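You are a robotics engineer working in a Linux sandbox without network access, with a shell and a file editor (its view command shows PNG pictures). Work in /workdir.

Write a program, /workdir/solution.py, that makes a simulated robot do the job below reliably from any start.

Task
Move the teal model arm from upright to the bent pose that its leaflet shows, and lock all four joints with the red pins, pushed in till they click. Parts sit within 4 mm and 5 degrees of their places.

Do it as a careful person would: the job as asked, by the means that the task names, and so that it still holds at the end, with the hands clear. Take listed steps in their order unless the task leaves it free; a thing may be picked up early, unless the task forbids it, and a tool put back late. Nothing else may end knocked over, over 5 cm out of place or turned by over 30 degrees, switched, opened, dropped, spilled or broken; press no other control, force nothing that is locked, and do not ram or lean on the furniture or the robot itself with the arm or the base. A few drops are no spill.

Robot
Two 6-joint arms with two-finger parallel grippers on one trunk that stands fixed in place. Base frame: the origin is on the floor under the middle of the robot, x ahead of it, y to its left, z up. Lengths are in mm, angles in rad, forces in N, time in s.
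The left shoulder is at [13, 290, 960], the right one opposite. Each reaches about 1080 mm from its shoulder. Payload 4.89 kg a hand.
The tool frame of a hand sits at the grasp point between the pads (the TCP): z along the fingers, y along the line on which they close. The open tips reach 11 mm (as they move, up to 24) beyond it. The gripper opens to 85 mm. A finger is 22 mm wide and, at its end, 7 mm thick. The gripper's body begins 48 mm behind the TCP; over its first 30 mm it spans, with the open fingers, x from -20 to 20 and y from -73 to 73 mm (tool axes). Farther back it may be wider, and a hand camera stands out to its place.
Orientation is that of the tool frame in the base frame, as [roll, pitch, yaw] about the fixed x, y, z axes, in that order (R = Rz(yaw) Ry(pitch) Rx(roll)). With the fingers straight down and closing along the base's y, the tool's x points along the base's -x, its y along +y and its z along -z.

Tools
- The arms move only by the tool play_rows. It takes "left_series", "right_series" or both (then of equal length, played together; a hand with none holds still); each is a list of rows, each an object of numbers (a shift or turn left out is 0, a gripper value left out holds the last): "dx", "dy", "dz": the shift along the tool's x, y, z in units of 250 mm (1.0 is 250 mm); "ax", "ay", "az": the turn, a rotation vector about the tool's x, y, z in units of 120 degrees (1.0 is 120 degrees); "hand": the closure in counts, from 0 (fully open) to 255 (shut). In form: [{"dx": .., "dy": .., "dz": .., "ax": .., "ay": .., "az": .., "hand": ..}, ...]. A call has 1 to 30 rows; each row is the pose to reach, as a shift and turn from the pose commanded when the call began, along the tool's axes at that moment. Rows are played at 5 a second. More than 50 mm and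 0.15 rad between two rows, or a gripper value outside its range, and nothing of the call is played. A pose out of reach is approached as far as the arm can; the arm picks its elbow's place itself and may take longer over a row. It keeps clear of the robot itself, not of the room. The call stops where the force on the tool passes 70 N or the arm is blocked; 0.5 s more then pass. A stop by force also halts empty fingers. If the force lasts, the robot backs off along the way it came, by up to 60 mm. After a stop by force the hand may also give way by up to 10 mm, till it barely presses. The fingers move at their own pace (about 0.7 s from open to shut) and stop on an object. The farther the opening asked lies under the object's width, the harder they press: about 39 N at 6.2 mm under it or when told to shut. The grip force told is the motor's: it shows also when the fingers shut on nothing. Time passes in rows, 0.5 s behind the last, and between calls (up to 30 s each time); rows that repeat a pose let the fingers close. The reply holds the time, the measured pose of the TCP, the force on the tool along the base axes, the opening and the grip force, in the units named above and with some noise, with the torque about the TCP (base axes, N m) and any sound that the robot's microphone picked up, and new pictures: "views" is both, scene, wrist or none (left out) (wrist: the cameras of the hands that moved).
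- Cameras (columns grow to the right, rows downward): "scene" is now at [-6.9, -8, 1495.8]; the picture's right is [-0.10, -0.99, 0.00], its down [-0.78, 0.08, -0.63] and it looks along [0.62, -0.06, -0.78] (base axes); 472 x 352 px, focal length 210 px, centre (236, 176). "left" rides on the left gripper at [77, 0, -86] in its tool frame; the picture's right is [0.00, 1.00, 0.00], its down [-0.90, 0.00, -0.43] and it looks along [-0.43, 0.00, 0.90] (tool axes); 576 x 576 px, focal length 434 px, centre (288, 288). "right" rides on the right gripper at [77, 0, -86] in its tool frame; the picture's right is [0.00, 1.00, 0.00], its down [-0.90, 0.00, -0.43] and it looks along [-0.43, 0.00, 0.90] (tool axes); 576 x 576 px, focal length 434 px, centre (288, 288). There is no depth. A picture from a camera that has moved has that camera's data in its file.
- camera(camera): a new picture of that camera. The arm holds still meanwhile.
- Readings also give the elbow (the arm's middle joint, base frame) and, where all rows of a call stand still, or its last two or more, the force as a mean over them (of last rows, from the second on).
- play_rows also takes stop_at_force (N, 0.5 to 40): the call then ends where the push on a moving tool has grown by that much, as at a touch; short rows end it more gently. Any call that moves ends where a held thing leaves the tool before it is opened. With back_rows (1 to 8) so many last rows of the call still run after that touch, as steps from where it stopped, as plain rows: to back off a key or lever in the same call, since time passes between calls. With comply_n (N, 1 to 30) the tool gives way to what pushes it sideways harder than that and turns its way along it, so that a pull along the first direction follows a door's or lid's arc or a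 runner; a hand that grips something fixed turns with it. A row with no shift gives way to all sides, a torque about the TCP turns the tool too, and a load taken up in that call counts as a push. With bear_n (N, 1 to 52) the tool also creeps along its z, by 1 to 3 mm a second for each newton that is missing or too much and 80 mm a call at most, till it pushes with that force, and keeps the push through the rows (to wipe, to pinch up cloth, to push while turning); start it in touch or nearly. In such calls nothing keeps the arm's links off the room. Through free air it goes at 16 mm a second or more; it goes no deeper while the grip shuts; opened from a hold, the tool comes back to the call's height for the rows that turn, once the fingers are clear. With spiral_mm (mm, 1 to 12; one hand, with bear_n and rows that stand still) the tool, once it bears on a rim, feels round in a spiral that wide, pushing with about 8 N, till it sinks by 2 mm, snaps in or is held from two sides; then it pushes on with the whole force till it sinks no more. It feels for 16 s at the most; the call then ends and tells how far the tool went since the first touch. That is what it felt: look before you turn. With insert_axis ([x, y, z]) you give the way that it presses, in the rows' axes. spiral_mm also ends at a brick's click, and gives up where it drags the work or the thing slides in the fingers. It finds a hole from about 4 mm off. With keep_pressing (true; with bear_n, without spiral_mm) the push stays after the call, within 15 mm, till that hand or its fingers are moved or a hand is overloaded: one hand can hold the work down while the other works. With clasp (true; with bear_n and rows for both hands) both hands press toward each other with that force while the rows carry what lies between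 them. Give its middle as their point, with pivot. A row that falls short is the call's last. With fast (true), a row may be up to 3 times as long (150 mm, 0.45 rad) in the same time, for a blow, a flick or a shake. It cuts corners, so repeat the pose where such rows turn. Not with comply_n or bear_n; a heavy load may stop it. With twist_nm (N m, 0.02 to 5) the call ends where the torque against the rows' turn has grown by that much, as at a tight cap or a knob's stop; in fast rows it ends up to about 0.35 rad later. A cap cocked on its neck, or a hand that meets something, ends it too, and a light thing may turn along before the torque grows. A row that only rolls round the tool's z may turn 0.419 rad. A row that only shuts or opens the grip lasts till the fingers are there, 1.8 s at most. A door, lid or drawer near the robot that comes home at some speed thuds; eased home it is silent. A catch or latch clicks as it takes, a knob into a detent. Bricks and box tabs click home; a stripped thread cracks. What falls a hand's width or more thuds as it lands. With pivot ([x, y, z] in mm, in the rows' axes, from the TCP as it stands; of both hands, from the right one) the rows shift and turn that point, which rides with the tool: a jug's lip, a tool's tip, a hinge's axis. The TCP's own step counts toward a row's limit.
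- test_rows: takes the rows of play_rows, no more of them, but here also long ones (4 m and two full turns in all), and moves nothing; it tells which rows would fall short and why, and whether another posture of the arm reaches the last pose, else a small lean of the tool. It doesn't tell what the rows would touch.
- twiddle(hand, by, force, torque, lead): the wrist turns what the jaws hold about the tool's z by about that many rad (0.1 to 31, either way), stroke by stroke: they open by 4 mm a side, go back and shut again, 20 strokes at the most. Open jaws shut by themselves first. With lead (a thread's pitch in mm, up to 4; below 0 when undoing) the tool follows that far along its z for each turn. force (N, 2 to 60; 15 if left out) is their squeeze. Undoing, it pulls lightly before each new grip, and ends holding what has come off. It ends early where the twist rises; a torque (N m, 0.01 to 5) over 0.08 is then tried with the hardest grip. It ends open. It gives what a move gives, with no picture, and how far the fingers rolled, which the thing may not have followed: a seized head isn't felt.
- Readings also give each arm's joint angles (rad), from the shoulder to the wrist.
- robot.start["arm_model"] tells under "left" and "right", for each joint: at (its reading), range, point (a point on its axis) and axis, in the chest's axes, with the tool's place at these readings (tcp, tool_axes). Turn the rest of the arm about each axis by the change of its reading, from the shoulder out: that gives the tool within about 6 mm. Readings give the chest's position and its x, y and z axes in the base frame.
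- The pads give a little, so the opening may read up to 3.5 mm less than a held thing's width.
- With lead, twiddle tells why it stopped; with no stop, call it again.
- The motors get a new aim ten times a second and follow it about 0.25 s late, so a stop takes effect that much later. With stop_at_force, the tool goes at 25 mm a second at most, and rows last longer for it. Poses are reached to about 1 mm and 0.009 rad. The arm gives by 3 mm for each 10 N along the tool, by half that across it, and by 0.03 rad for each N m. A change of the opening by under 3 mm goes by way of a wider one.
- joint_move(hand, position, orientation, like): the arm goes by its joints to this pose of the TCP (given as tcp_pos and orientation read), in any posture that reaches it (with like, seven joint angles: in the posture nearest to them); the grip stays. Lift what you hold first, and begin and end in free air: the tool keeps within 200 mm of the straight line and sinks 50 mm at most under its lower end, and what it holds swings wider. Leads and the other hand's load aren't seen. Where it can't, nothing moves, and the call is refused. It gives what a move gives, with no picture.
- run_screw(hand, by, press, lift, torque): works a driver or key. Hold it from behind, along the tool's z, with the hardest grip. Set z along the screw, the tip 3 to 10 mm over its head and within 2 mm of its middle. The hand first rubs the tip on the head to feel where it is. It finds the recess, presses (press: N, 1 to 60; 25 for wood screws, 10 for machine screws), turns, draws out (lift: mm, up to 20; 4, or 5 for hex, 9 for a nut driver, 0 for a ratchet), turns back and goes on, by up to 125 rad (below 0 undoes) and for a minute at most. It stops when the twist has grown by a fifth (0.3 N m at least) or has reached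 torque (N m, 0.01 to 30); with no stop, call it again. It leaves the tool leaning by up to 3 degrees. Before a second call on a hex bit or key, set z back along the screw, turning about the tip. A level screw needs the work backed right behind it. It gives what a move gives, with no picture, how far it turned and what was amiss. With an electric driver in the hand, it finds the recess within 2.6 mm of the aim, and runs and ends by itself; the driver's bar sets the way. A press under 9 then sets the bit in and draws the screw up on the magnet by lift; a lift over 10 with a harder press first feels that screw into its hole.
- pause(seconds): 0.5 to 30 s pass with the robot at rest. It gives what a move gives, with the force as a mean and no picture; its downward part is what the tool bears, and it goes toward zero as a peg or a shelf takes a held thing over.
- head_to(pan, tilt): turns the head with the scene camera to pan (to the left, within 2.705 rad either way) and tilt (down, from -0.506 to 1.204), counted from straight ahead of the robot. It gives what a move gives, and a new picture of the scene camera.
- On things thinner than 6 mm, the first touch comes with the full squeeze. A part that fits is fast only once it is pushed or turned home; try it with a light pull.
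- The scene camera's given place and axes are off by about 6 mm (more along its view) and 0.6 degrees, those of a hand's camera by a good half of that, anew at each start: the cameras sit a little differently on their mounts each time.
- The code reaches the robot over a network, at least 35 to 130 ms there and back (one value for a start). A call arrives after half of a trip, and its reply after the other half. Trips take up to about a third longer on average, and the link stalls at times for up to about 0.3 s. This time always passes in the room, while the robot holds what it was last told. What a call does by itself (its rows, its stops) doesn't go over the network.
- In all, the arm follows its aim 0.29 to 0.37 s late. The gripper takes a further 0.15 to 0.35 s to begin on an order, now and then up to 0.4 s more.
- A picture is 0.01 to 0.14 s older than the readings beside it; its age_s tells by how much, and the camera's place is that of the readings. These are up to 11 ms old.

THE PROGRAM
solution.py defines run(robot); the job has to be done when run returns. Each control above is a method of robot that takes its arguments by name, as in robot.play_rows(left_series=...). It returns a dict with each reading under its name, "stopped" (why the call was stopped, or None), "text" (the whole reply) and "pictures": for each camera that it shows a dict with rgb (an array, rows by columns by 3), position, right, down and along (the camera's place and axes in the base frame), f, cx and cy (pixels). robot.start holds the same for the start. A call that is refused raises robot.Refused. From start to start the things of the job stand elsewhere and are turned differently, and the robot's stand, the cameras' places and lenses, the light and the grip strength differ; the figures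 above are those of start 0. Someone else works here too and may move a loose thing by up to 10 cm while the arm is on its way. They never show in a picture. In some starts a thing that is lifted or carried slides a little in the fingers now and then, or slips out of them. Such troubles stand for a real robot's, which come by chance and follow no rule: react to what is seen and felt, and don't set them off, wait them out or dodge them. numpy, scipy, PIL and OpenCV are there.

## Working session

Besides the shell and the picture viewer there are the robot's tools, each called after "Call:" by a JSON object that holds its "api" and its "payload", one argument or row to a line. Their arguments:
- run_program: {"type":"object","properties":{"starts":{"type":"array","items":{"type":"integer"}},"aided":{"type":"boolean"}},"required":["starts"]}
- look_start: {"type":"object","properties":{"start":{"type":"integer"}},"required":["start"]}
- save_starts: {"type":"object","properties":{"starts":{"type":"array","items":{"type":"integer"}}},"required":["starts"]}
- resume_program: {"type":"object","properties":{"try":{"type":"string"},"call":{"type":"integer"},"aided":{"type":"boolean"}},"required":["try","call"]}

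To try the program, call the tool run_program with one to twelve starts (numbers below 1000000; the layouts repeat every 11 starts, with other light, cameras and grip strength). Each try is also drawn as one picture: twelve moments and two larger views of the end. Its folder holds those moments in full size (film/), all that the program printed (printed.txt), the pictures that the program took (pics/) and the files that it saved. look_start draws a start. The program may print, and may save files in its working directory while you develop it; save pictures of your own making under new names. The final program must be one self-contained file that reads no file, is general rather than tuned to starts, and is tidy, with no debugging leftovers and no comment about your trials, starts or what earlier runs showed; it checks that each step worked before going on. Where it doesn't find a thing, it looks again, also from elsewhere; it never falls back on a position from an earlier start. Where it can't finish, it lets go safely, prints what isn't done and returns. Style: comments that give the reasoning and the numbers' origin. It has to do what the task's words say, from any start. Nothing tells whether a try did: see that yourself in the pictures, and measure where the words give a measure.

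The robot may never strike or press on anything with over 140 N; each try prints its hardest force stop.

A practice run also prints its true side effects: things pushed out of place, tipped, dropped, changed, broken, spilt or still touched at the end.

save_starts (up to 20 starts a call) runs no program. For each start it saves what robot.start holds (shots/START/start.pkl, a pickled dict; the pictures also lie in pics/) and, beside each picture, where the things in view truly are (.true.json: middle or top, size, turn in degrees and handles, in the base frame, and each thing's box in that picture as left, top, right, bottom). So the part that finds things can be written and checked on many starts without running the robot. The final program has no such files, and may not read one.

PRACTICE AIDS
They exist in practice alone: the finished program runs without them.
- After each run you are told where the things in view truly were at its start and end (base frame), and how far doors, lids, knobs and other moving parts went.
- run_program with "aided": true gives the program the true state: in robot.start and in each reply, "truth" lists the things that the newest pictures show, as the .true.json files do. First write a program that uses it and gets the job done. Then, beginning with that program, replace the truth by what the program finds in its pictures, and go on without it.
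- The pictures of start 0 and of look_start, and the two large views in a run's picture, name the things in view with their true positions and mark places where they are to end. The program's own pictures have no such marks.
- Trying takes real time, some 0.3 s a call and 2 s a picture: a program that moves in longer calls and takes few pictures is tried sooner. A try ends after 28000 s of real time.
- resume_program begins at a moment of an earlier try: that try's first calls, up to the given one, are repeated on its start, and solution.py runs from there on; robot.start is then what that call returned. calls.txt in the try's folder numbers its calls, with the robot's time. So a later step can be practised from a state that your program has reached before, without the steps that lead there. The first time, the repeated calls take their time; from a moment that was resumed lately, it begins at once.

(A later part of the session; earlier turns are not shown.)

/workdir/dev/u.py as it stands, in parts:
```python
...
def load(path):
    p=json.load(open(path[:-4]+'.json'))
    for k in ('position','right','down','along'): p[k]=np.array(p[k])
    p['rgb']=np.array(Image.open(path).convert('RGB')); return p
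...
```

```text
truly, at the start (base frame, mm): lock pin middle [525.0, -114.0, 729.0], turned -153.0 degrees; lock pin middle [569.0, -246.0, 729.0], turned 59.0 degrees; lock pin middle [732.0, -114.0, 729.0], turned -106.0 degrees; lock pin middle [645.0, -253.0, 729.0], turned -143.0 degrees; model arm hand middle [648.0, -12.0, 1010.0], turned to -0.0 degrees (shut -15.0, open 90.0); model arm forearm middle [656.0, -4.0, 952.0], turned to -0.0 degrees (shut -15.0, open 95.0); model arm upper link middle [664.0, 3.0, 869.0], turned to -0.0 degrees (shut -15.0, open 55.0); model arm turntable middle [664.0, 4.0, 779.0], turned to 45.0 degrees (shut -20.0, open 65.0); pin holder middle [645.0, -170.0, 734.0], turned -90.0 degrees; backup battery middle [585.0, 275.0, 748.0], turned -87.0 degrees; fuse packet middle [490.0, 270.0, 748.0], turned -95.0 degrees; servo motor middle [397.0, 275.0, 749.0], turned -84.0 degrees; leaflet middle [879.0, -275.0, 853.0], turned -90.0 degrees; brown mailer right inner wall middle [446.0, 366.0, 741.0], turned to 0.0 degrees (shut 90.0, open 0.0)
truly, at the end (base frame, mm): lock pin middle [646.0, 67.0, 870.0], turned -90.0 degrees; lock pin middle [656.0, 9.0, 828.0], turned -90.0 degrees; lock pin middle [637.0, 121.0, 826.0], turned -90.0 degrees; lock pin middle [621.0, -36.0, 774.0], turned 106.0 degrees; model arm upper link middle [667.0, 30.0, 858.0], turned to 35.3 degrees (shut -15.0, open 55.0); model arm forearm middle [657.0, 100.0, 858.0], turned to 75.1 degrees (shut -15.0, open 95.0); model arm hand middle [646.0, 121.0, 815.0], turned to 69.9 degrees (shut -15.0, open 90.0); model arm turntable middle [668.0, -5.0, 779.0], turned to -0.3 degrees (shut -20.0, open 65.0); fuse packet middle [490.0, 270.0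, 748.0], turned -95.0 degrees; backup battery middle [585.0, 275.0, 748.0], turned -87.0 degrees; pin holder middle [645.0, -170.0, 734.0], turned -90.0 degrees; brown mailer right inner wall middle [446.0, 366.0, 741.0], turned to 0.0 degrees (shut 90.0, open 0.0); brown mailer right wall top middle [446.0, 400.0, 741.0], turned to 0.0 degrees (shut 90.0, open 0.0); servo motor middle [397.0, 275.0, 749.0], turned -84.0 degrees; brown mailer right outer wall middle [446.0, 435.0, 741.0], turned to -0.0 degrees (shut 90.0, open 0.0); brown mailer right back ear middle [534.0, 445.0, 741.0], turned to 0.0 degrees (shut 90.0, open 0.0)
truly, parts that move: model arm hand turns from -15 (shut) to 90 (open) degrees: -0 at the start, -0 to 70.3 on the way, 69.9 at the end; model arm forearm turns from -15 (shut) to 95 (open) degrees: -0 at the start, -0 to 75.6 on the way, 75.1 at the end; model arm upper link turns from -15 (shut) to 55 (open) degrees: -0 at the start, -0.3 to 35.5 on the way, 35.3 at the end; model arm turntable turns from -20 (shut) to 65 (open) degrees: 45 at the start, -1.3 to 45.2 on the way, -0.3 at the end; brown mailer right inner wall turns from 90 (shut) to 0 (open) degrees: 0 at the start, 0 to 0 on the way, 0 at the end; brown mailer right wall top turns from 90 (shut) to 0 (open) degrees: 0 at the start, 0 to 0 on the way, 0 at the end; brown mailer right back ear turns from 90 (shut) to 0 (open) degrees: 0 at the start, 0 to 0 on the way, 0 at the end; brown mailer right outer wall turns from 90 (shut) to 0 (open) degrees: -0 at the start, -0 to -0 on the way, -0 at the end
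Done: the model arm is bent and its four pins are home.

start 60: the program ran to its end; ended at 500 s after 235 calls; force stops 0; side effects: none; picture: runs/023_start60/film.png
truly, at the start (base frame, mm): lock pin middle [654.0, -284.0, 729.0], turned 20.0 degrees; lock pin middle [757.0, -200.0, 729.0], turned 162.0 degrees; lock pin middle [518.0, -206.0, 729.0], turned -152.0 degrees; lock pin middle [596.0, -98.0, 729.0], turned -112.0 degrees; model arm hand middle [648.0, -12.0, 1010.0], turned to -0.0 degrees (shut -15.0, open 90.0); model arm forearm middle [656.0, -4.0, 952.0], turned to -0.0 degrees (shut -15.0, open 95.0); model arm upper link middle [664.0, 3.0, 869.0], turned to -0.0 degrees (shut -15.0, open 55.0); model arm turntable middle [664.0, 4.0, 779.0], turned to 45.0 degrees (shut -20.0, open 65.0); fuse packet middle [490.0, 270.0, 748.0], turned -95.0 degrees; backup battery middle [585.0, 275.0, 748.0], turned -87.0 degrees; servo motor middle [397.0, 275.0, 749.0], turned -84.0 degrees; brown mailer right inner wall middle [446.0, 366.0, 741.0], turned to 0.0 degrees (shut 90.0, open 0.0); pin holder middle [645.0, -170.0, 734.0], turned -90.0 degrees; brown mailer right wall top middle [446.0, 400.0, 741.0], turned to 0.0 degrees (shut 90.0, open 0.0); brown mailer right back ear middle [534.0, 445.0, 741.0], turned to 0.0 degrees (shut 90.0, open 0.0); brown mailer right outer wall middle [446.0, 435.0, 741.0], turned to -0.0 degrees (shut 90.0, open 0.0)
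truly, at the end (base frame, mm): lock pin middle [621.0, -36.0, 774.0], turned 134.0 degrees; lock pin middle [646.0, 67.0, 870.0], turned -90.0 degrees; lock pin middle [656.0, 9.0, 828.0], turned -90.0 degrees; lock pin middle [637.0, 121.0, 826.0], turned -90.0 degrees; model arm upper link middle [667.0, 30.0, 858.0], turned to 35.2 degrees (shut -15.0, open 55.0); model arm forearm middle [657.0, 99.0, 858.0], turned to 75.4 degrees (shut -15.0, open 95.0); model arm hand middle [646.0, 121.0, 815.0], turned to 70.0 degrees (shut -15.0, open 90.0); model arm turntable middle [668.0, -5.0, 779.0], turned to -0.3 degrees (shut -20.0, open 65.0); fuse packet middle [490.0, 270.0, 748.0], turned -95.0 degrees; backup battery middle [585.0, 275.0, 748.0], turned -87.0 degrees; pin holder middle [645.0, -170.0, 734.0], turned -90.0 degrees; brown mailer right inner wall middle [446.0, 366.0, 741.0], turned to 0.0 degrees (shut 90.0, open 0.0); brown mailer right wall top middle [446.0, 400.0, 741.0], turned to 0.0 degrees (shut 90.0, open 0.0); servo motor middle [397.0, 275.0, 749.0], turned -84.0 degrees; brown mailer right outer wall middle [446.0, 435.0, 741.0], turned to -0.0 degrees (shut 90.0, open 0.0); brown mailer right back ear middle [534.0, 445.0, 741.0], turned to 0.0 degrees (shut 90.0, open 0.0)
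truly, parts that move: model arm hand turns from -15 (shut) to 90 (open) degrees: -0 at the start, -0 to 70.2 on the way, 70 at the end; model arm forearm turns from -15 (shut) to 95 (open) degrees: -0 at the start, -0 to 75.7 on the way, 75.4 at the end; model arm upper link turns from -15 (shut) to 55 (open) degrees: -0 at the start, -0.3 to 35.2 on the way, 35.2 at the end; model arm turntable turns from -20 (shut) to 65 (open) degrees: 45 at the start, -1.3 to 45.4 on the way, -0.3 at the end; brown mailer right inner wall turns from 90 (shut) to 0 (open) degrees: 0 at the start, 0 to 0 on the way, 0 at the end; brown mailer right wall top turns from 90 (shut) to 0 (open) degrees: 0 at the start, 0 to 0 on the way, 0 at the end; brown mailer right back ear turns from 90 (shut) to 0 (open) degrees: 0 at the start, 0 to 0 on the way, 0 at the end; brown mailer right outer wall turns from 90 (shut) to 0 (open) degrees: -0 at the start, -0 to -0 on the way, -0 at the end
Done: the model arm is bent and its four pins are home.

start 61: the program ran to its end; ended at 664 s after 286 calls; force stops 0; side effects: none; picture: runs/023_start61/film.png
truly, at the start (base frame, mm): lock pin middle [664.0, -129.0, 729.0], turned 116.0 degrees; lock pin middle [636.0, -276.0, 729.0], turned 40.0 degrees; lock pin middle [568.0, -242.0, 729.0], turned -132.0 degrees; lock pin middle [719.0, -136.0, 729.0], turned -113.0 degrees; model arm hand middle [648.0, -12.0, 1010.0], turned to -0.0 degrees (shut -15.0, open 90.0); model arm forearm middle [656.0, -4.0, 952.0], turned to -0.0 degrees (shut -15.0, open 95.0); model arm upper link middle [664.0, 3.0, 869.0], turned to -0.0 degrees (shut -15.0, open 55.0); model arm turntable middle [664.0, 4.0, 779.0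], turned to 45.0 degrees (shut -20.0, open 65.0); backup battery middle [585.0, 275.0, 748.0], turned -87.0 degrees; fuse packet middle [490.0, 270.0, 748.0], turned -95.0 degrees; servo motor middle [397.0, 275.0, 749.0], turned -84.0 degrees; pin holder middle [645.0, -170.0, 734.0], turned -90.0 degrees; brown mailer right inner wall middle [446.0, 366.0, 741.0], turned to 0.0 degrees (shut 90.0, open 0.0); brown mailer right wall top middle [446.0, 400.0, 741.0], turned to 0.0 degrees (shut 90.0, open 0.0)
truly, at the end (base frame, mm): lock pin middle [646.0, 67.0, 870.0], turned 90.0 degrees; lock pin middle [621.0, -36.0, 774.0], turned 91.0 degrees; lock pin middle [656.0, 9.0, 828.0], turned -90.0 degrees; lock pin middle [636.0, 121.0, 827.0], turned -88.0 degrees; model arm upper link middle [667.0, 30.0, 858.0], turned to 34.9 degrees (shut -15.0, open 55.0); model arm forearm middle [657.0, 99.0, 859.0], turned to 75.0 degrees (shut -15.0, open 95.0); model arm hand middle [646.0, 121.0, 816.0], turned to 70.0 degrees (shut -15.0, open 90.0); model arm turntable middle [668.0, -5.0, 779.0], turned to -0.2 degrees (shut -20.0, open 65.0); fuse packet middle [490.0, 270.0, 748.0], turned -95.0 degrees; backup battery middle [585.0, 275.0, 748.0], turned -87.0 degrees; pin holder middle [645.0, -171.0, 734.0], turned -90.0 degrees; brown mailer right inner wall middle [446.0, 366.0, 741.0], turned to 0.0 degrees (shut 90.0, open 0.0); brown mailer right wall top middle [446.0, 400.0, 741.0], turned to 0.0 degrees (shut 90.0, open 0.0); servo motor middle [397.0, 275.0, 749.0], turned -84.0 degrees; brown mailer right outer wall middle [446.0, 435.0, 741.0], turned to -0.0 degrees (shut 90.0, open 0.0); brown mailer right back ear middle [534.0, 445.0, 741.0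], turned to 0.0 degrees (shut 90.0, open 0.0)
truly, parts that move: model arm hand turns from -15 (shut) to 90 (open) degrees: -0 at the start, -0 to 70.2 on the way, 70 at the end; model arm forearm turns from -15 (shut) to 95 (open) degrees: -0 at the start, -0 to 75.3 on the way, 75 at the end; model arm upper link turns from -15 (shut) to 55 (open) degrees: -0 at the start, -0.3 to 35.2 on the way, 34.9 at the end; model arm turntable turns from -20 (shut) to 65 (open) degrees: 45 at the start, -1.5 to 45 on the way, -0.2 at the end; brown mailer right inner wall turns from 90 (shut) to 0 (open) degrees: 0 at the start, 0 to 0 on the way, 0 at the end; brown mailer right wall top turns from 90 (shut) to 0 (open) degrees: 0 at the start, 0 to 0 on the way, 0 at the end; brown mailer right back ear turns from 90 (shut) to 0 (open) degrees: 0 at the start, 0 to 0 on the way, 0 at the end; brown mailer right outer wall turns from 90 (shut) to 0 (open) degrees: -0 at the start, -0 to -0 on the way, -0 at the end
Done: the model arm is bent and its four pins are home.

start 62: the program ran to its end; ended at 561 s after 244 calls; force stops 0; side effects: none; picture: runs/023_start62/film.png
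truly, at the start (base frame, mm): lock pin middle [638.0, -74.0, 737.0], turned -127.0 degrees; lock pin middle [511.0, -203.0, 729.0], turned -163.0 degrees; lock pin middle [725.0, -258.0, 729.0], turned 128.0 degrees; lock pin middle [649.0, -221.0, 729.0], turned 150.0 degrees; model arm hand middle [648.0, -12.0, 1010.0], turned to -0.0 degrees (shut -15.0, open 90.0); model arm forearm middle [656.0, -4.0, 952.0], turned to -0.0 degrees (shut -15.0, open 95.0); model arm upper link middle [664.0, 3.0, 869.0], turned to -0.0 degrees (shut -15.0, open 55.0); model arm turntable middle [664.0, 4.0, 779.0], turned to 45.0 degrees (shut -20.0, open 65.0); backup battery middle [585.0, 275.0, 748.0], turned -87.0 degrees; fuse packet middle [490.0, 270.0, 748.0], turned -95.0 degrees; pin holder middle [645.0, -170.0, 734.0], turned -90.0 degrees; servo motor middle [397.0, 275.0, 749.0], turned -84.0 degrees
truly, at the end (base frame, mm): lock pin middle [637.0, 122.0, 826.0], turned -90.0 degrees; lock pin middle [656.0, 9.0, 828.0], turned -90.0 degrees; lock pin middle [621.0, -36.0, 774.0], turned 110.0 degrees; lock pin middle [646.0, 67.0, 870.0], turned -90.0 degrees; model arm upper link middle [667.0, 30.0, 858.0], turned to 35.2 degrees (shut -15.0, open 55.0); model arm forearm middle [657.0, 99.0, 858.0], turned to 75.0 degrees (shut -15.0, open 95.0); model arm hand middle [646.0, 122.0, 816.0], turned to 69.8 degrees (shut -15.0, open 90.0); model arm turntable middle [668.0, -5.0, 779.0], turned to -0.3 degrees (shut -20.0, open 65.0); fuse packet middle [490.0, 270.0, 748.0], turned -95.0 degrees; backup battery middle [585.0, 275.0, 748.0], turned -87.0 degrees; pin holder middle [645.0, -170.0, 734.0], turned -90.0 degrees; brown mailer right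 inner wall middle [446.0, 366.0, 741.0], turned to 0.0 degrees (shut 90.0, open 0.0); brown mailer right wall top middle [446.0, 400.0, 741.0], turned to 0.0 degrees (shut 90.0, open 0.0); servo motor middle [397.0, 275.0, 749.0], turned -84.0 degrees; brown mailer right outer wall middle [446.0, 435.0, 741.0], turned to -0.0 degrees (shut 90.0, open 0.0); brown mailer right back ear middle [534.0, 445.0, 741.0], turned to 0.0 degrees (shut 90.0, open 0.0)
truly, parts that move: model arm hand turns from -15 (shut) to 90 (open) degrees: -0 at the start, -0 to 70.4 on the way, 69.8 at the end; model arm forearm turns from -15 (shut) to 95 (open) degrees: -0 at the start, -0 to 75.3 on the way, 75 at the end; model arm upper link turns from -15 (shut) to 55 (open) degrees: -0 at the start, -0 to 35.3 on the way, 35.2 at the end; model arm turntable turns from -20 (shut) to 65 (open) degrees: 45 at the start, -1.3 to 45 on the way, -0.3 at the end; brown mailer right inner wall turns from 90 (shut) to 0 (open) degrees: 0 at the start, 0 to 0 on the way, 0 at the end; brown mailer right wall top turns from 90 (shut) to 0 (open) degrees: 0 at the start, 0 to 0 on the way, 0 at the end; brown mailer right outer wall turns from 90 (shut) to 0 (open) degrees: -0 at the start, -0 to -0 on the way, -0 at the end; brown mailer right back ear turns from 90 (shut) to 0 (open) degrees: 0 at the start, 0 to 0 on the way, 0 at the end
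Done: the model arm is bent and its four pins are home.

start 63: the program ran to its end; ended at 534 s after 228 calls; force stops 0; side effects: none; picture: runs/023_start63/film.png
truly, at the start (base frame, mm): lock pin middle [729.0, -251.0, 729.0], turned -148.0 degrees; lock pin middle [638.0, -88.0, 730.0], turned 28.0 degrees; lock pin middle [608.0, -296.0, 729.0], turned -88.0 degrees; lock pin middle [676.0, -115.0, 729.0], turned 51.0 degrees; model arm hand middle [648.0, -12.0, 1010.0], turned to -0.0 degrees (shut -15.0, open 90.0); model arm forearm middle [656.0, -4.0, 952.0], turned to -0.0 degrees (shut -15.0, open 95.0); model arm upper link middle [664.0, 3.0, 869.0], turned to -0.0 degrees (shut -15.0, open 55.0); model arm turntable middle [664.0, 4.0, 779.0], turned to 45.0 degrees (shut -20.0, open 65.0); backup battery middle [585.0, 275.0, 748.0], turned -87.0 degrees; fuse packet middle [490.0, 270.0, 748.0], turned -95.0 degrees; servo motor middle [397.0, 275.0, 749.0], turned -84.0 degrees; pin holder middle [645.0, -170.0, 734.0], turned -90.0 degrees; brown mailer right inner wall middle [446.0, 366.0, 741.0], turned to 0.0 degrees (shut 90.0, open 0.0); brown mailer right wall top middle [446.0, 400.0, 741.0], turned to 0.0 degrees (shut 90.0, open 0.0)
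truly, at the end (base frame, mm): lock pin middle [621.0, -36.0, 774.0], turned 108.0 degrees; lock pin middle [646.0, 67.0, 870.0], turned -90.0 degrees; lock pin middle [656.0, 9.0, 828.0], turned -90.0 degrees; lock pin middle [637.0, 121.0, 826.0], turned -90.0 degrees; model arm upper link middle [667.0, 30.0, 858.0], turned to 35.1 degrees (shut -15.0, open 55.0); model arm forearm middle [658.0, 99.0, 858.0], turned to 75.1 degrees (shut -15.0, open 95.0); model arm hand middle [646.0, 121.0, 816.0], turned to 70.1 degrees (shut -15.0, open 90.0); model arm turntable middle [668.0, -5.0, 779.0], turned to -0.4 degrees (shut -20.0, open 65.0); fuse packet middle [490.0, 270.0, 748.0], turned -95.0 degrees; backup battery middle [585.0, 275.0, 748.0], turned -87.0 degrees; pin holder middle [645.0, -170.0, 734.0], turned -90.0 degrees; brown mailer right inner wall middle [446.0, 366.0, 741.0], turned to 0.0 degrees (shut 90.0, open 0.0); brown mailer right wall top middle [446.0, 400.0, 741.0], turned to 0.0 degrees (shut 90.0, open 0.0); servo motor middle [397.0, 275.0, 749.0], turned -84.0 degrees; brown mailer right outer wall middle [446.0, 435.0, 741.0], turned to -0.0 degrees (shut 90.0, open 0.0); brown mailer right back ear middle [534.0, 445.0, 741.0], turned to 0.0 degrees (shut 90.0, open 0.0)
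truly, parts that move: model arm hand turns from -15 (shut) to 90 (open) degrees: -0 at the start, -0 to 70.3 on the way, 70.1 at the end; model arm forearm turns from -15 (shut) to 95 (open) degrees: -0 at the start, -0 to 75.4 on the way, 75.1 at the end; model arm upper link turns from -15 (shut) to 55 (open) degrees: -0 at the start, -0.2 to 35.2 on the way, 35.1 at the end; model arm turntable turns from -20 (shut) to 65 (open) degrees: 45 at the start, -1.3 to 45.3 on the way, -0.4 at the end; brown mailer right inner wall turns from 90 (shut) to 0 (open) degrees: 0 at the start, 0 to 0 on the way, 0 at the end; brown mailer right wall top turns from 90 (shut) to 0 (open) degrees: 0 at the start, 0 to 0 on the way, 0 at the end; brown mailer right back ear turns from 90 (shut) to 0 (open) degrees: 0 at the start, 0 to 0 on the way, 0 at the end; brown mailer right outer wall turns from 90 (shut) to 0 (open) degrees: -0 at the start, -0 to -0 on the way, -0 at the end
Done: the model arm is bent and its four pins are home.

start 64: the program ran to its end; ended at 527 s after 259 calls; force stops 0; side effects: none; picture: runs/023_start64/film.png
truly, at the start (base frame, mm): lock pin middle [509.0, -159.0, 729.0], turned -59.0 degrees; lock pin middle [716.0, -114.0, 729.0], turned -161.0 degrees; lock pin middle [537.0, -218.0, 752.0], turned 69.0 degrees; lock pin middle [728.0, -248.0, 729.0], turned 122.0 degrees; model arm forearm middle [656.0, -4.0, 952.0], turned to -0.0 degrees (shut -15.0, open 95.0); model arm hand middle [648.0, -12.0, 1010.0], turned to -0.0 degrees (shut -15.0, open 90.0); model arm upper link middle [664.0, 3.0, 869.0], turned to -0.0 degrees (shut -15.0, open 55.0); backup battery middle [585.0, 275.0, 748.0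], turned -87.0 degrees; model arm turntable middle [664.0, 4.0, 779.0], turned to 45.0 degrees (shut -20.0, open 65.0); fuse packet middle [490.0, 270.0, 748.0], turned -95.0 degrees; servo motor middle [397.0, 275.0, 749.0], turned -84.0 degrees; brown mailer right inner wall middle [446.0, 366.0, 741.0], turned to 0.0 degrees (shut 90.0, open 0.0); brown mailer right lid wing middle [623.0, 455.0, 741.0], turned to 0.0 degrees (shut 90.0, open 0.0); brown mailer right back ear middle [534.0, 445.0, 741.0], turned to 0.0 degrees (shut 90.0, open 0.0); brown mailer right wall top middle [446.0, 400.0, 741.0], turned to 0.0 degrees (shut 90.0, open 0.0); brown mailer right outer wall middle [446.0, 435.0, 741.0], turned to -0.0 degrees (shut 90.0, open 0.0)
truly, at the end (base frame, mm): lock pin middle [646.0, 67.0, 870.0], turned -90.0 degrees; lock pin middle [656.0, 9.0, 828.0], turned -90.0 degrees; lock pin middle [636.0, 121.0, 825.0], turned -90.0 degrees; lock pin middle [621.0, -36.0, 774.0], turned 62.0 degrees; model arm upper link middle [667.0, 30.0, 858.0], turned to 35.4 degrees (shut -15.0, open 55.0); model arm forearm middle [657.0, 99.0, 857.0], turned to 75.6 degrees (shut -15.0, open 95.0); model arm hand middle [646.0, 121.0, 814.0], turned to 70.1 degrees (shut -15.0, open 90.0); model arm turntable middle [668.0, -5.0, 779.0], turned to -0.2 degrees (shut -20.0, open 65.0); fuse packet middle [490.0, 270.0, 748.0], turned -95.0 degrees; backup battery middle [585.0, 275.0, 748.0], turned -87.0 degrees; pin holder middle [610.0, -180.0, 734.0], turned -83.0 degrees; brown mailer right inner wall middle [446.0, 366.0, 741.0], turned to 0.0 degrees (shut 90.0, open 0.0); brown mailer right wall top middle [446.0, 400.0, 741.0], turned to 0.0 degrees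 (shut 90.0, open 0.0); servo motor middle [397.0, 275.0, 749.0], turned -84.0 degrees; brown mailer right outer wall middle [446.0, 435.0, 741.0], turned to -0.0 degrees (shut 90.0, open 0.0); brown mailer right back ear middle [534.0, 445.0, 741.0], turned to 0.0 degrees (shut 90.0, open 0.0)
truly, parts that move: model arm forearm turns from -15 (shut) to 95 (open) degrees: -0 at the start, -0 to 76 on the way, 75.6 at the end; model arm hand turns from -15 (shut) to 90 (open) degrees: -0 at the start, -0 to 70.4 on the way, 70.1 at the end; model arm upper link turns from -15 (shut) to 55 (open) degrees: -0 at the start, -0 to 35.5 on the way, 35.4 at the end; model arm turntable turns from -20 (shut) to 65 (open) degrees: 45 at the start, -1.5 to 45 on the way, -0.2 at the end; brown mailer right inner wall turns from 90 (shut) to 0 (open) degrees: 0 at the start, 0 to 0 on the way, 0 at the end; brown mailer right lid wing turns from 90 (shut) to 0 (open) degrees: 0 at the start, 0 to 0 on the way, 0 at the end; brown mailer right back ear turns from 90 (shut) to 0 (open) degrees: 0 at the start, 0 to 0 on the way, 0 at the end; brown mailer right wall top turns from 90 (shut) to 0 (open) degrees: 0 at the start, 0 to 0 on the way, 0 at the end
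Done: the model arm is bent and its four pins are home.

start 65: the program ran to its end; ended at 527 s after 241 calls; force stops 0; side effects: none; picture: runs/023_start65/film.png
truly, at the start (base frame, mm): lock pin middle [550.0, -262.0, 729.0], turned -8.0 degrees; lock pin middle [529.0, -195.0, 729.0], turned 55.0 degrees; lock pin middle [654.0, -276.0, 729.0], turned -48.0 degrees; lock pin middle [751.0, -128.0, 729.0], turned -157.0 degrees; model arm hand middle [648.0, -12.0, 1010.0], turned to -0.0 degrees (shut -15.0, open 90.0); model arm forearm middle [656.0, -4.0, 952.0], turned to -0.0 degrees (shut -15.0, open 95.0); model arm upper link middle [664.0, 3.0, 869.0], turned to -0.0 degrees (shut -15.0, open 55.0); model arm turntable middle [664.0, 4.0, 779.0], turned to 45.0 degrees (shut -20.0, open 65.0); backup battery middle [585.0, 275.0, 748.0], turned -87.0 degrees; fuse packet middle [490.0, 270.0, 748.0], turned -95.0 degrees; pin holder middle [645.0, -170.0, 734.0], turned -90.0 degrees; servo motor middle [397.0, 275.0, 749.0], turned -84.0 degrees; brown mailer right inner wall middle [446.0, 366.0, 741.0], turned to 0.0 degrees (shut 90.0, open 0.0)
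truly, at the end (base frame, mm): lock pin middle [636.0, 121.0, 826.0], turned -90.0 degrees; lock pin middle [646.0, 67.0, 870.0], turned -90.0 degrees; lock pin middle [621.0, -36.0, 774.0], turned 66.0 degrees; lock pin middle [656.0, 9.0, 828.0], turned -90.0 degrees; model arm upper link middle [667.0, 30.0, 858.0], turned to 35.2 degrees (shut -15.0, open 55.0); model arm forearm middle [657.0, 99.0, 858.0], turned to 75.3 degrees (shut -15.0, open 95.0); model arm hand middle [646.0, 121.0, 815.0], turned to 70.0 degrees (shut -15.0, open 90.0); model arm turntable middle [668.0, -5.0, 779.0], turned to -0.2 degrees (shut -20.0, open 65.0); fuse packet middle [490.0, 270.0, 748.0], turned -95.0 degrees; backup battery middle [585.0, 275.0, 748.0], turned -87.0 degrees; pin holder middle [645.0, -170.0, 734.0], turned -90.0 degrees; brown mailer right inner wall middle [446.0, 366.0, 741.0], turned to 0.0 degrees (shut 90.0, open 0.0); brown mailer right wall top middle [446.0, 400.0, 741.0], turned to 0.0 degrees (shut 90.0, open 0.0); servo motor middle [397.0, 275.0, 749.0], turned -84.0 degrees; brown mailer right outer wall middle [446.0, 435.0, 741.0], turned to -0.0 degrees (shut 90.0, open 0.0); brown mailer right back ear middle [534.0, 445.0, 741.0], turned to 0.0 degrees (shut 90.0, open 0.0)
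truly, parts that move: model arm hand turns from -15 (shut) to 90 (open) degrees: -0 at the start, -0 to 70.3 on the way, 70 at the end; model arm forearm turns from -15 (shut) to 95 (open) degrees: -0 at the start, -0 to 75.4 on the way, 75.3 at the end; model arm upper link turns from -15 (shut) to 55 (open) degrees: -0 at the start, -0 to 35.2 on the way, 35.2 at the end; model arm turntable turns from -20 (shut) to 65 (open) degrees: 45 at the start, -1.5 to 45 on the way, -0.2 at the end; brown mailer right inner wall turns from 90 (shut) to 0 (open) degrees: 0 at the start, 0 to 0 on the way, 0 at the end; brown mailer right wall top turns from 90 (shut) to 0 (open) degrees: 0 at the start, 0 to 0 on the way, 0 at the end; brown mailer right back ear turns from 90 (shut) to 0 (open) degrees: 0 at the start, 0 to 0 on the way, 0 at the end; brown mailer right outer wall turns from 90 (shut) to 0 (open) degrees: -0 at the start, -0 to -0 on the way, -0 at the end
Done: the model arm is bent and its four pins are home.

start 66: the program ran to its end; ended at 683 s after 315 calls; force stops 0; side effects: none; picture: runs/023_start66/film.png
truly, at the start (base frame, mm): lock pin middle [504.0, -207.0, 729.0], turned -91.0 degrees; lock pin middle [723.0, -267.0, 729.0], turned -11.0 degrees; lock pin middle [647.0, -247.0, 729.0], turned 173.0 degrees; lock pin middle [574.0, -242.0, 729.0], turned -105.0 degrees; model arm hand middle [648.0, -12.0, 1010.0], turned to -0.0 degrees (shut -15.0, open 90.0); model arm forearm middle [656.0, -4.0, 952.0], turned to -0.0 degrees (shut -15.0, open 95.0); model arm upper link middle [664.0, 3.0, 869.0], turned to -0.0 degrees (shut -15.0, open 55.0); model arm turntable middle [664.0, 4.0, 779.0],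 turned to 45.0 degrees (shut -20.0, open 65.0); pin holder middle [645.0, -170.0, 734.0], turned -90.0 degrees; backup battery middle [585.0, 275.0, 748.0], turned -87.0 degrees; fuse packet middle [490.0, 270.0, 748.0], turned -95.0 degrees; servo motor middle [397.0, 275.0, 749.0], turned -84.0 degrees
truly, at the end (base frame, mm): lock pin middle [656.0, 9.0, 828.0], turned -90.0 degrees; lock pin middle [636.0, 121.0, 826.0], turned -90.0 degrees; lock pin middle [646.0, 67.0, 870.0], turned -90.0 degrees; lock pin middle [621.0, -36.0, 774.0], turned 61.0 degrees; model arm upper link middle [667.0, 30.0, 858.0], turned to 35.2 degrees (shut -15.0, open 55.0); model arm forearm middle [657.0, 99.0, 858.0], turned to 75.1 degrees (shut -15.0, open 95.0); model arm hand middle [646.0, 121.0, 816.0], turned to 69.9 degrees (shut -15.0, open 90.0); model arm turntable middle [668.0, -5.0, 779.0], turned to -0.2 degrees (shut -20.0, open 65.0); fuse packet middle [490.0, 270.0, 748.0], turned -95.0 degrees; backup battery middle [585.0, 275.0, 748.0], turned -87.0 degrees; pin holder middle [645.0, -170.0, 734.0], turned -90.0 degrees; brown mailer right inner wall middle [446.0, 366.0, 741.0], turned to 0.0 degrees (shut 90.0, open 0.0); brown mailer right wall top middle [446.0, 400.0, 741.0], turned to 0.0 degrees (shut 90.0, open 0.0); servo motor middle [397.0, 275.0, 749.0], turned -84.0 degrees; brown mailer right outer wall middle [446.0, 435.0, 741.0], turned to -0.0 degrees (shut 90.0, open 0.0); brown mailer right back ear middle [534.0, 445.0, 741.0], turned to 0.0 degrees (shut 90.0, open 0.0)
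truly, parts that move: model arm hand turns from -15 (shut) to 90 (open) degrees: -0 at the start, -0 to 70.3 on the way, 69.9 at the end; model arm forearm turns from -15 (shut) to 95 (open) degrees: -0 at the start, -0 to 75.4 on the way, 75.1 at the end; model arm upper link turns from -15 (shut) to 55 (open) degrees: -0 at the start, -0.3 to 35.2 on the way, 35.2 at the end; model arm turntable turns from -20 (shut) to 65 (open) degrees: 45 at the start, -1.4 to 45.3 on the way, -0.2 at the end; brown mailer right inner wall turns from 90 (shut) to 0 (open) degrees: 0 at the start, 0 to 0 on the way, 0 at the end; brown mailer right wall top turns from 90 (shut) to 0 (open) degrees: 0 at the start, 0 to 0 on the way, 0 at the end; brown mailer right outer wall turns from 90 (shut) to 0 (open) degrees: -0 at the start, -0 to -0 on the way, -0 at the end; brown mailer right back ear turns from 90 (shut) to 0 (open) degrees: 0 at the start, 0 to 0 on the way, 0 at the end
The pin is not between the fingers; it will be looked for again.
The pin is not between the fingers; it will be looked for again.
The pin is not between the fingers; it will be looked for again.
Done: the model arm is bent and its four pins are home.
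```

```bash
cd /workdir/runs; python - <<'E'
import glob,json,numpy as np
from PIL import Image,ImageDraw
for s in (61,66):
    out=[]
    for f in sorted(glob.glob(f'023_start{s}/pics/*right.json')):
        p=json.load(open(f))['position']
        if p[0]>432: out.append('%s:%d,%d,%d'%(f.split('/')[-1][:3],*p))
    print(s,' '.join(out[3:]))
E
cmp /workdir/solution.py /tmp/final_b.py && cmp /workdir/solution.py 023_start66/solution.py && echo same
```

```text
61 044:586,-163,1012 046:716,-194,1013 050:638,-282,891 053:594,-227,880 075:468,-93,894 090:491,-37,846 100:461,-37,844 122:584,-164,1011 124:718,-192,1012 128:555,-234,892 132:617,-282,881 152:502,-93,891 165:584,7,959 173:586,10,988 193:583,-164,1011 195:716,-193,1010 198:674,-122,931 210:583,-161,1008 212:715,-194,1010 216:671,-120,930 225:587,-163,1011 227:712,-197,1011 230:667,-104,930 233:567,-155,860 249:503,-94,893 259:577,67,1002 268:576,69,1034 287:584,-166,1012 289:715,-193,1011 291:707,-130,930 294:691,-201,879 308:442,-95,893 318:565,123,958 326:567,118,988
66 036:583,-166,1009 038:714,-195,1011 041:648,-236,930 044:639,-311,882 056:583,-164,1010 059:714,-196,1011 062:525,-4,1010 066:559,-238,890 070:636,-259,883 087:467,-94,892 101:490,-36,843 108:461,-36,841 128:582,-165,1010 130:714,-197,1010 132:524,-3,1010 135:719,-279,889 137:736,-202,883 149:584,-164,1010 151:714,-194,1008 153:522,-5,1012 155:492,-208,890 158:569,-210,882 171:467,-94,891 182:585,9,957 188:587,8,987 208:583,-165,1011 211:713,-194,1008 213:524,-6,1010 215:608,-95,930 217:619,-174,878 233:502,-95,891 243:574,66,1000 251:576,66,1030 271:584,-165,1009 273:714,-194,1009 276:524,-5,1011 279:684,-213,890 281:632,-242,922 298:585,-164,1011 300:715,-194,1007 302:524,-5,1011 304:534,-56,890 306:539,-132,882 316:584,-164,1010 318:712,-197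,1009 320:526,-2,1011 324:626,-107,930 327:618,-182,878 341:502,-95,892 350:566,122,956 356:566,122,985
same
```

```bash
cd /workdir/runs; python - <<'E'
from PIL import Image,ImageDraw
L=[(61,198),(61,216),(61,230),(61,233),(66,44),(66,56),(66,137),(66,215),(66,281),(66,304),(66,306),(66,324)]
W=Image.new('RGB',(4*320,3*320))
for i,(s,n) in enumerate(L):
    im=Image.open(f'023_start{s}/pics/{n:03d}_right.png').resize((320,320)); ImageDraw.Draw(im).text((4,4),f'{s}/{n}',fill='yellow'); W.paste(im,(i%4*320,i//4*320))
W.save('/workdir/pics/last_tries.png')
E
```

```text
(no output)
```

View /workdir/pics/last_tries.png

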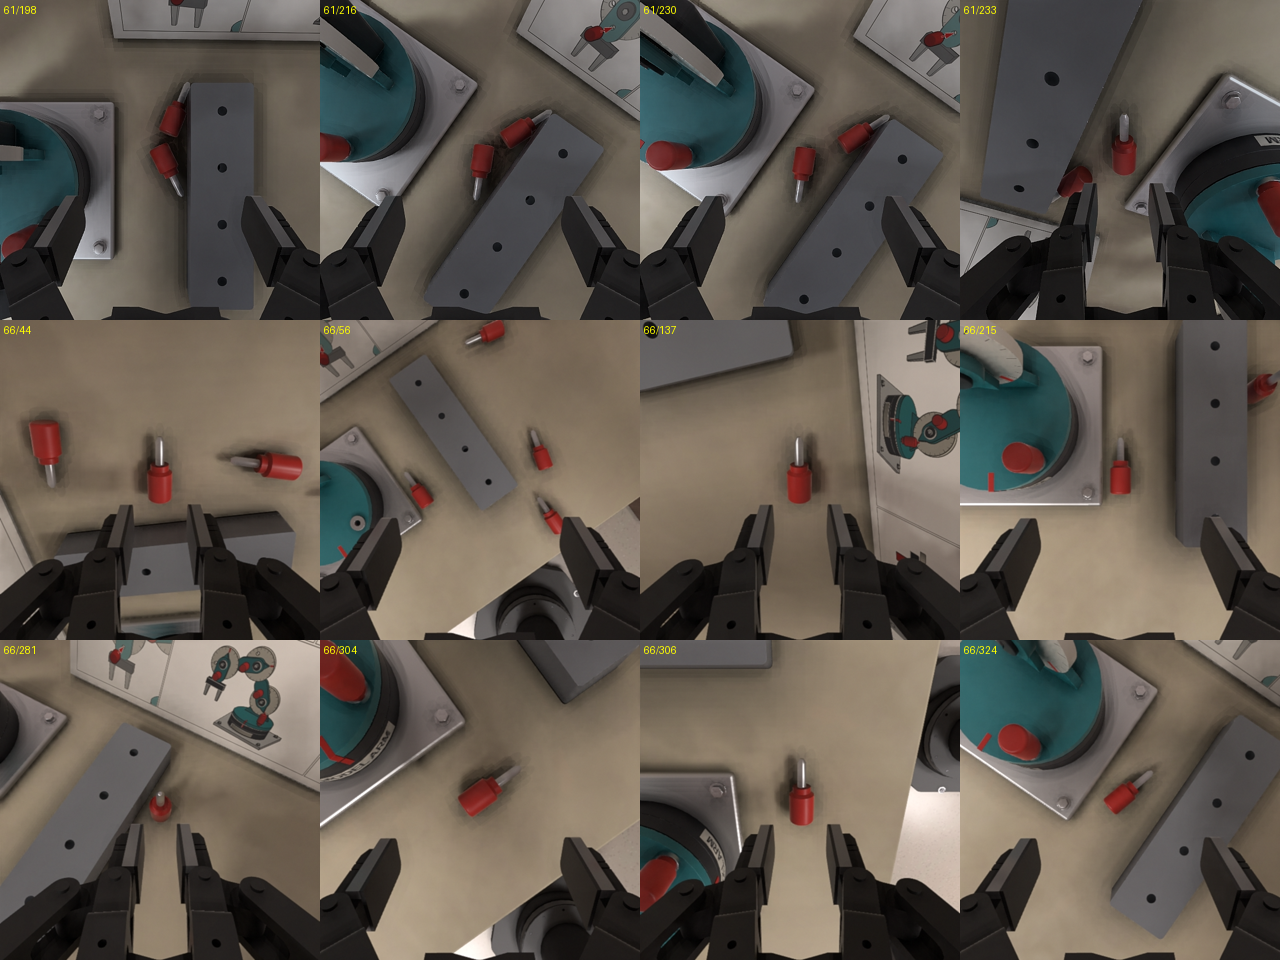

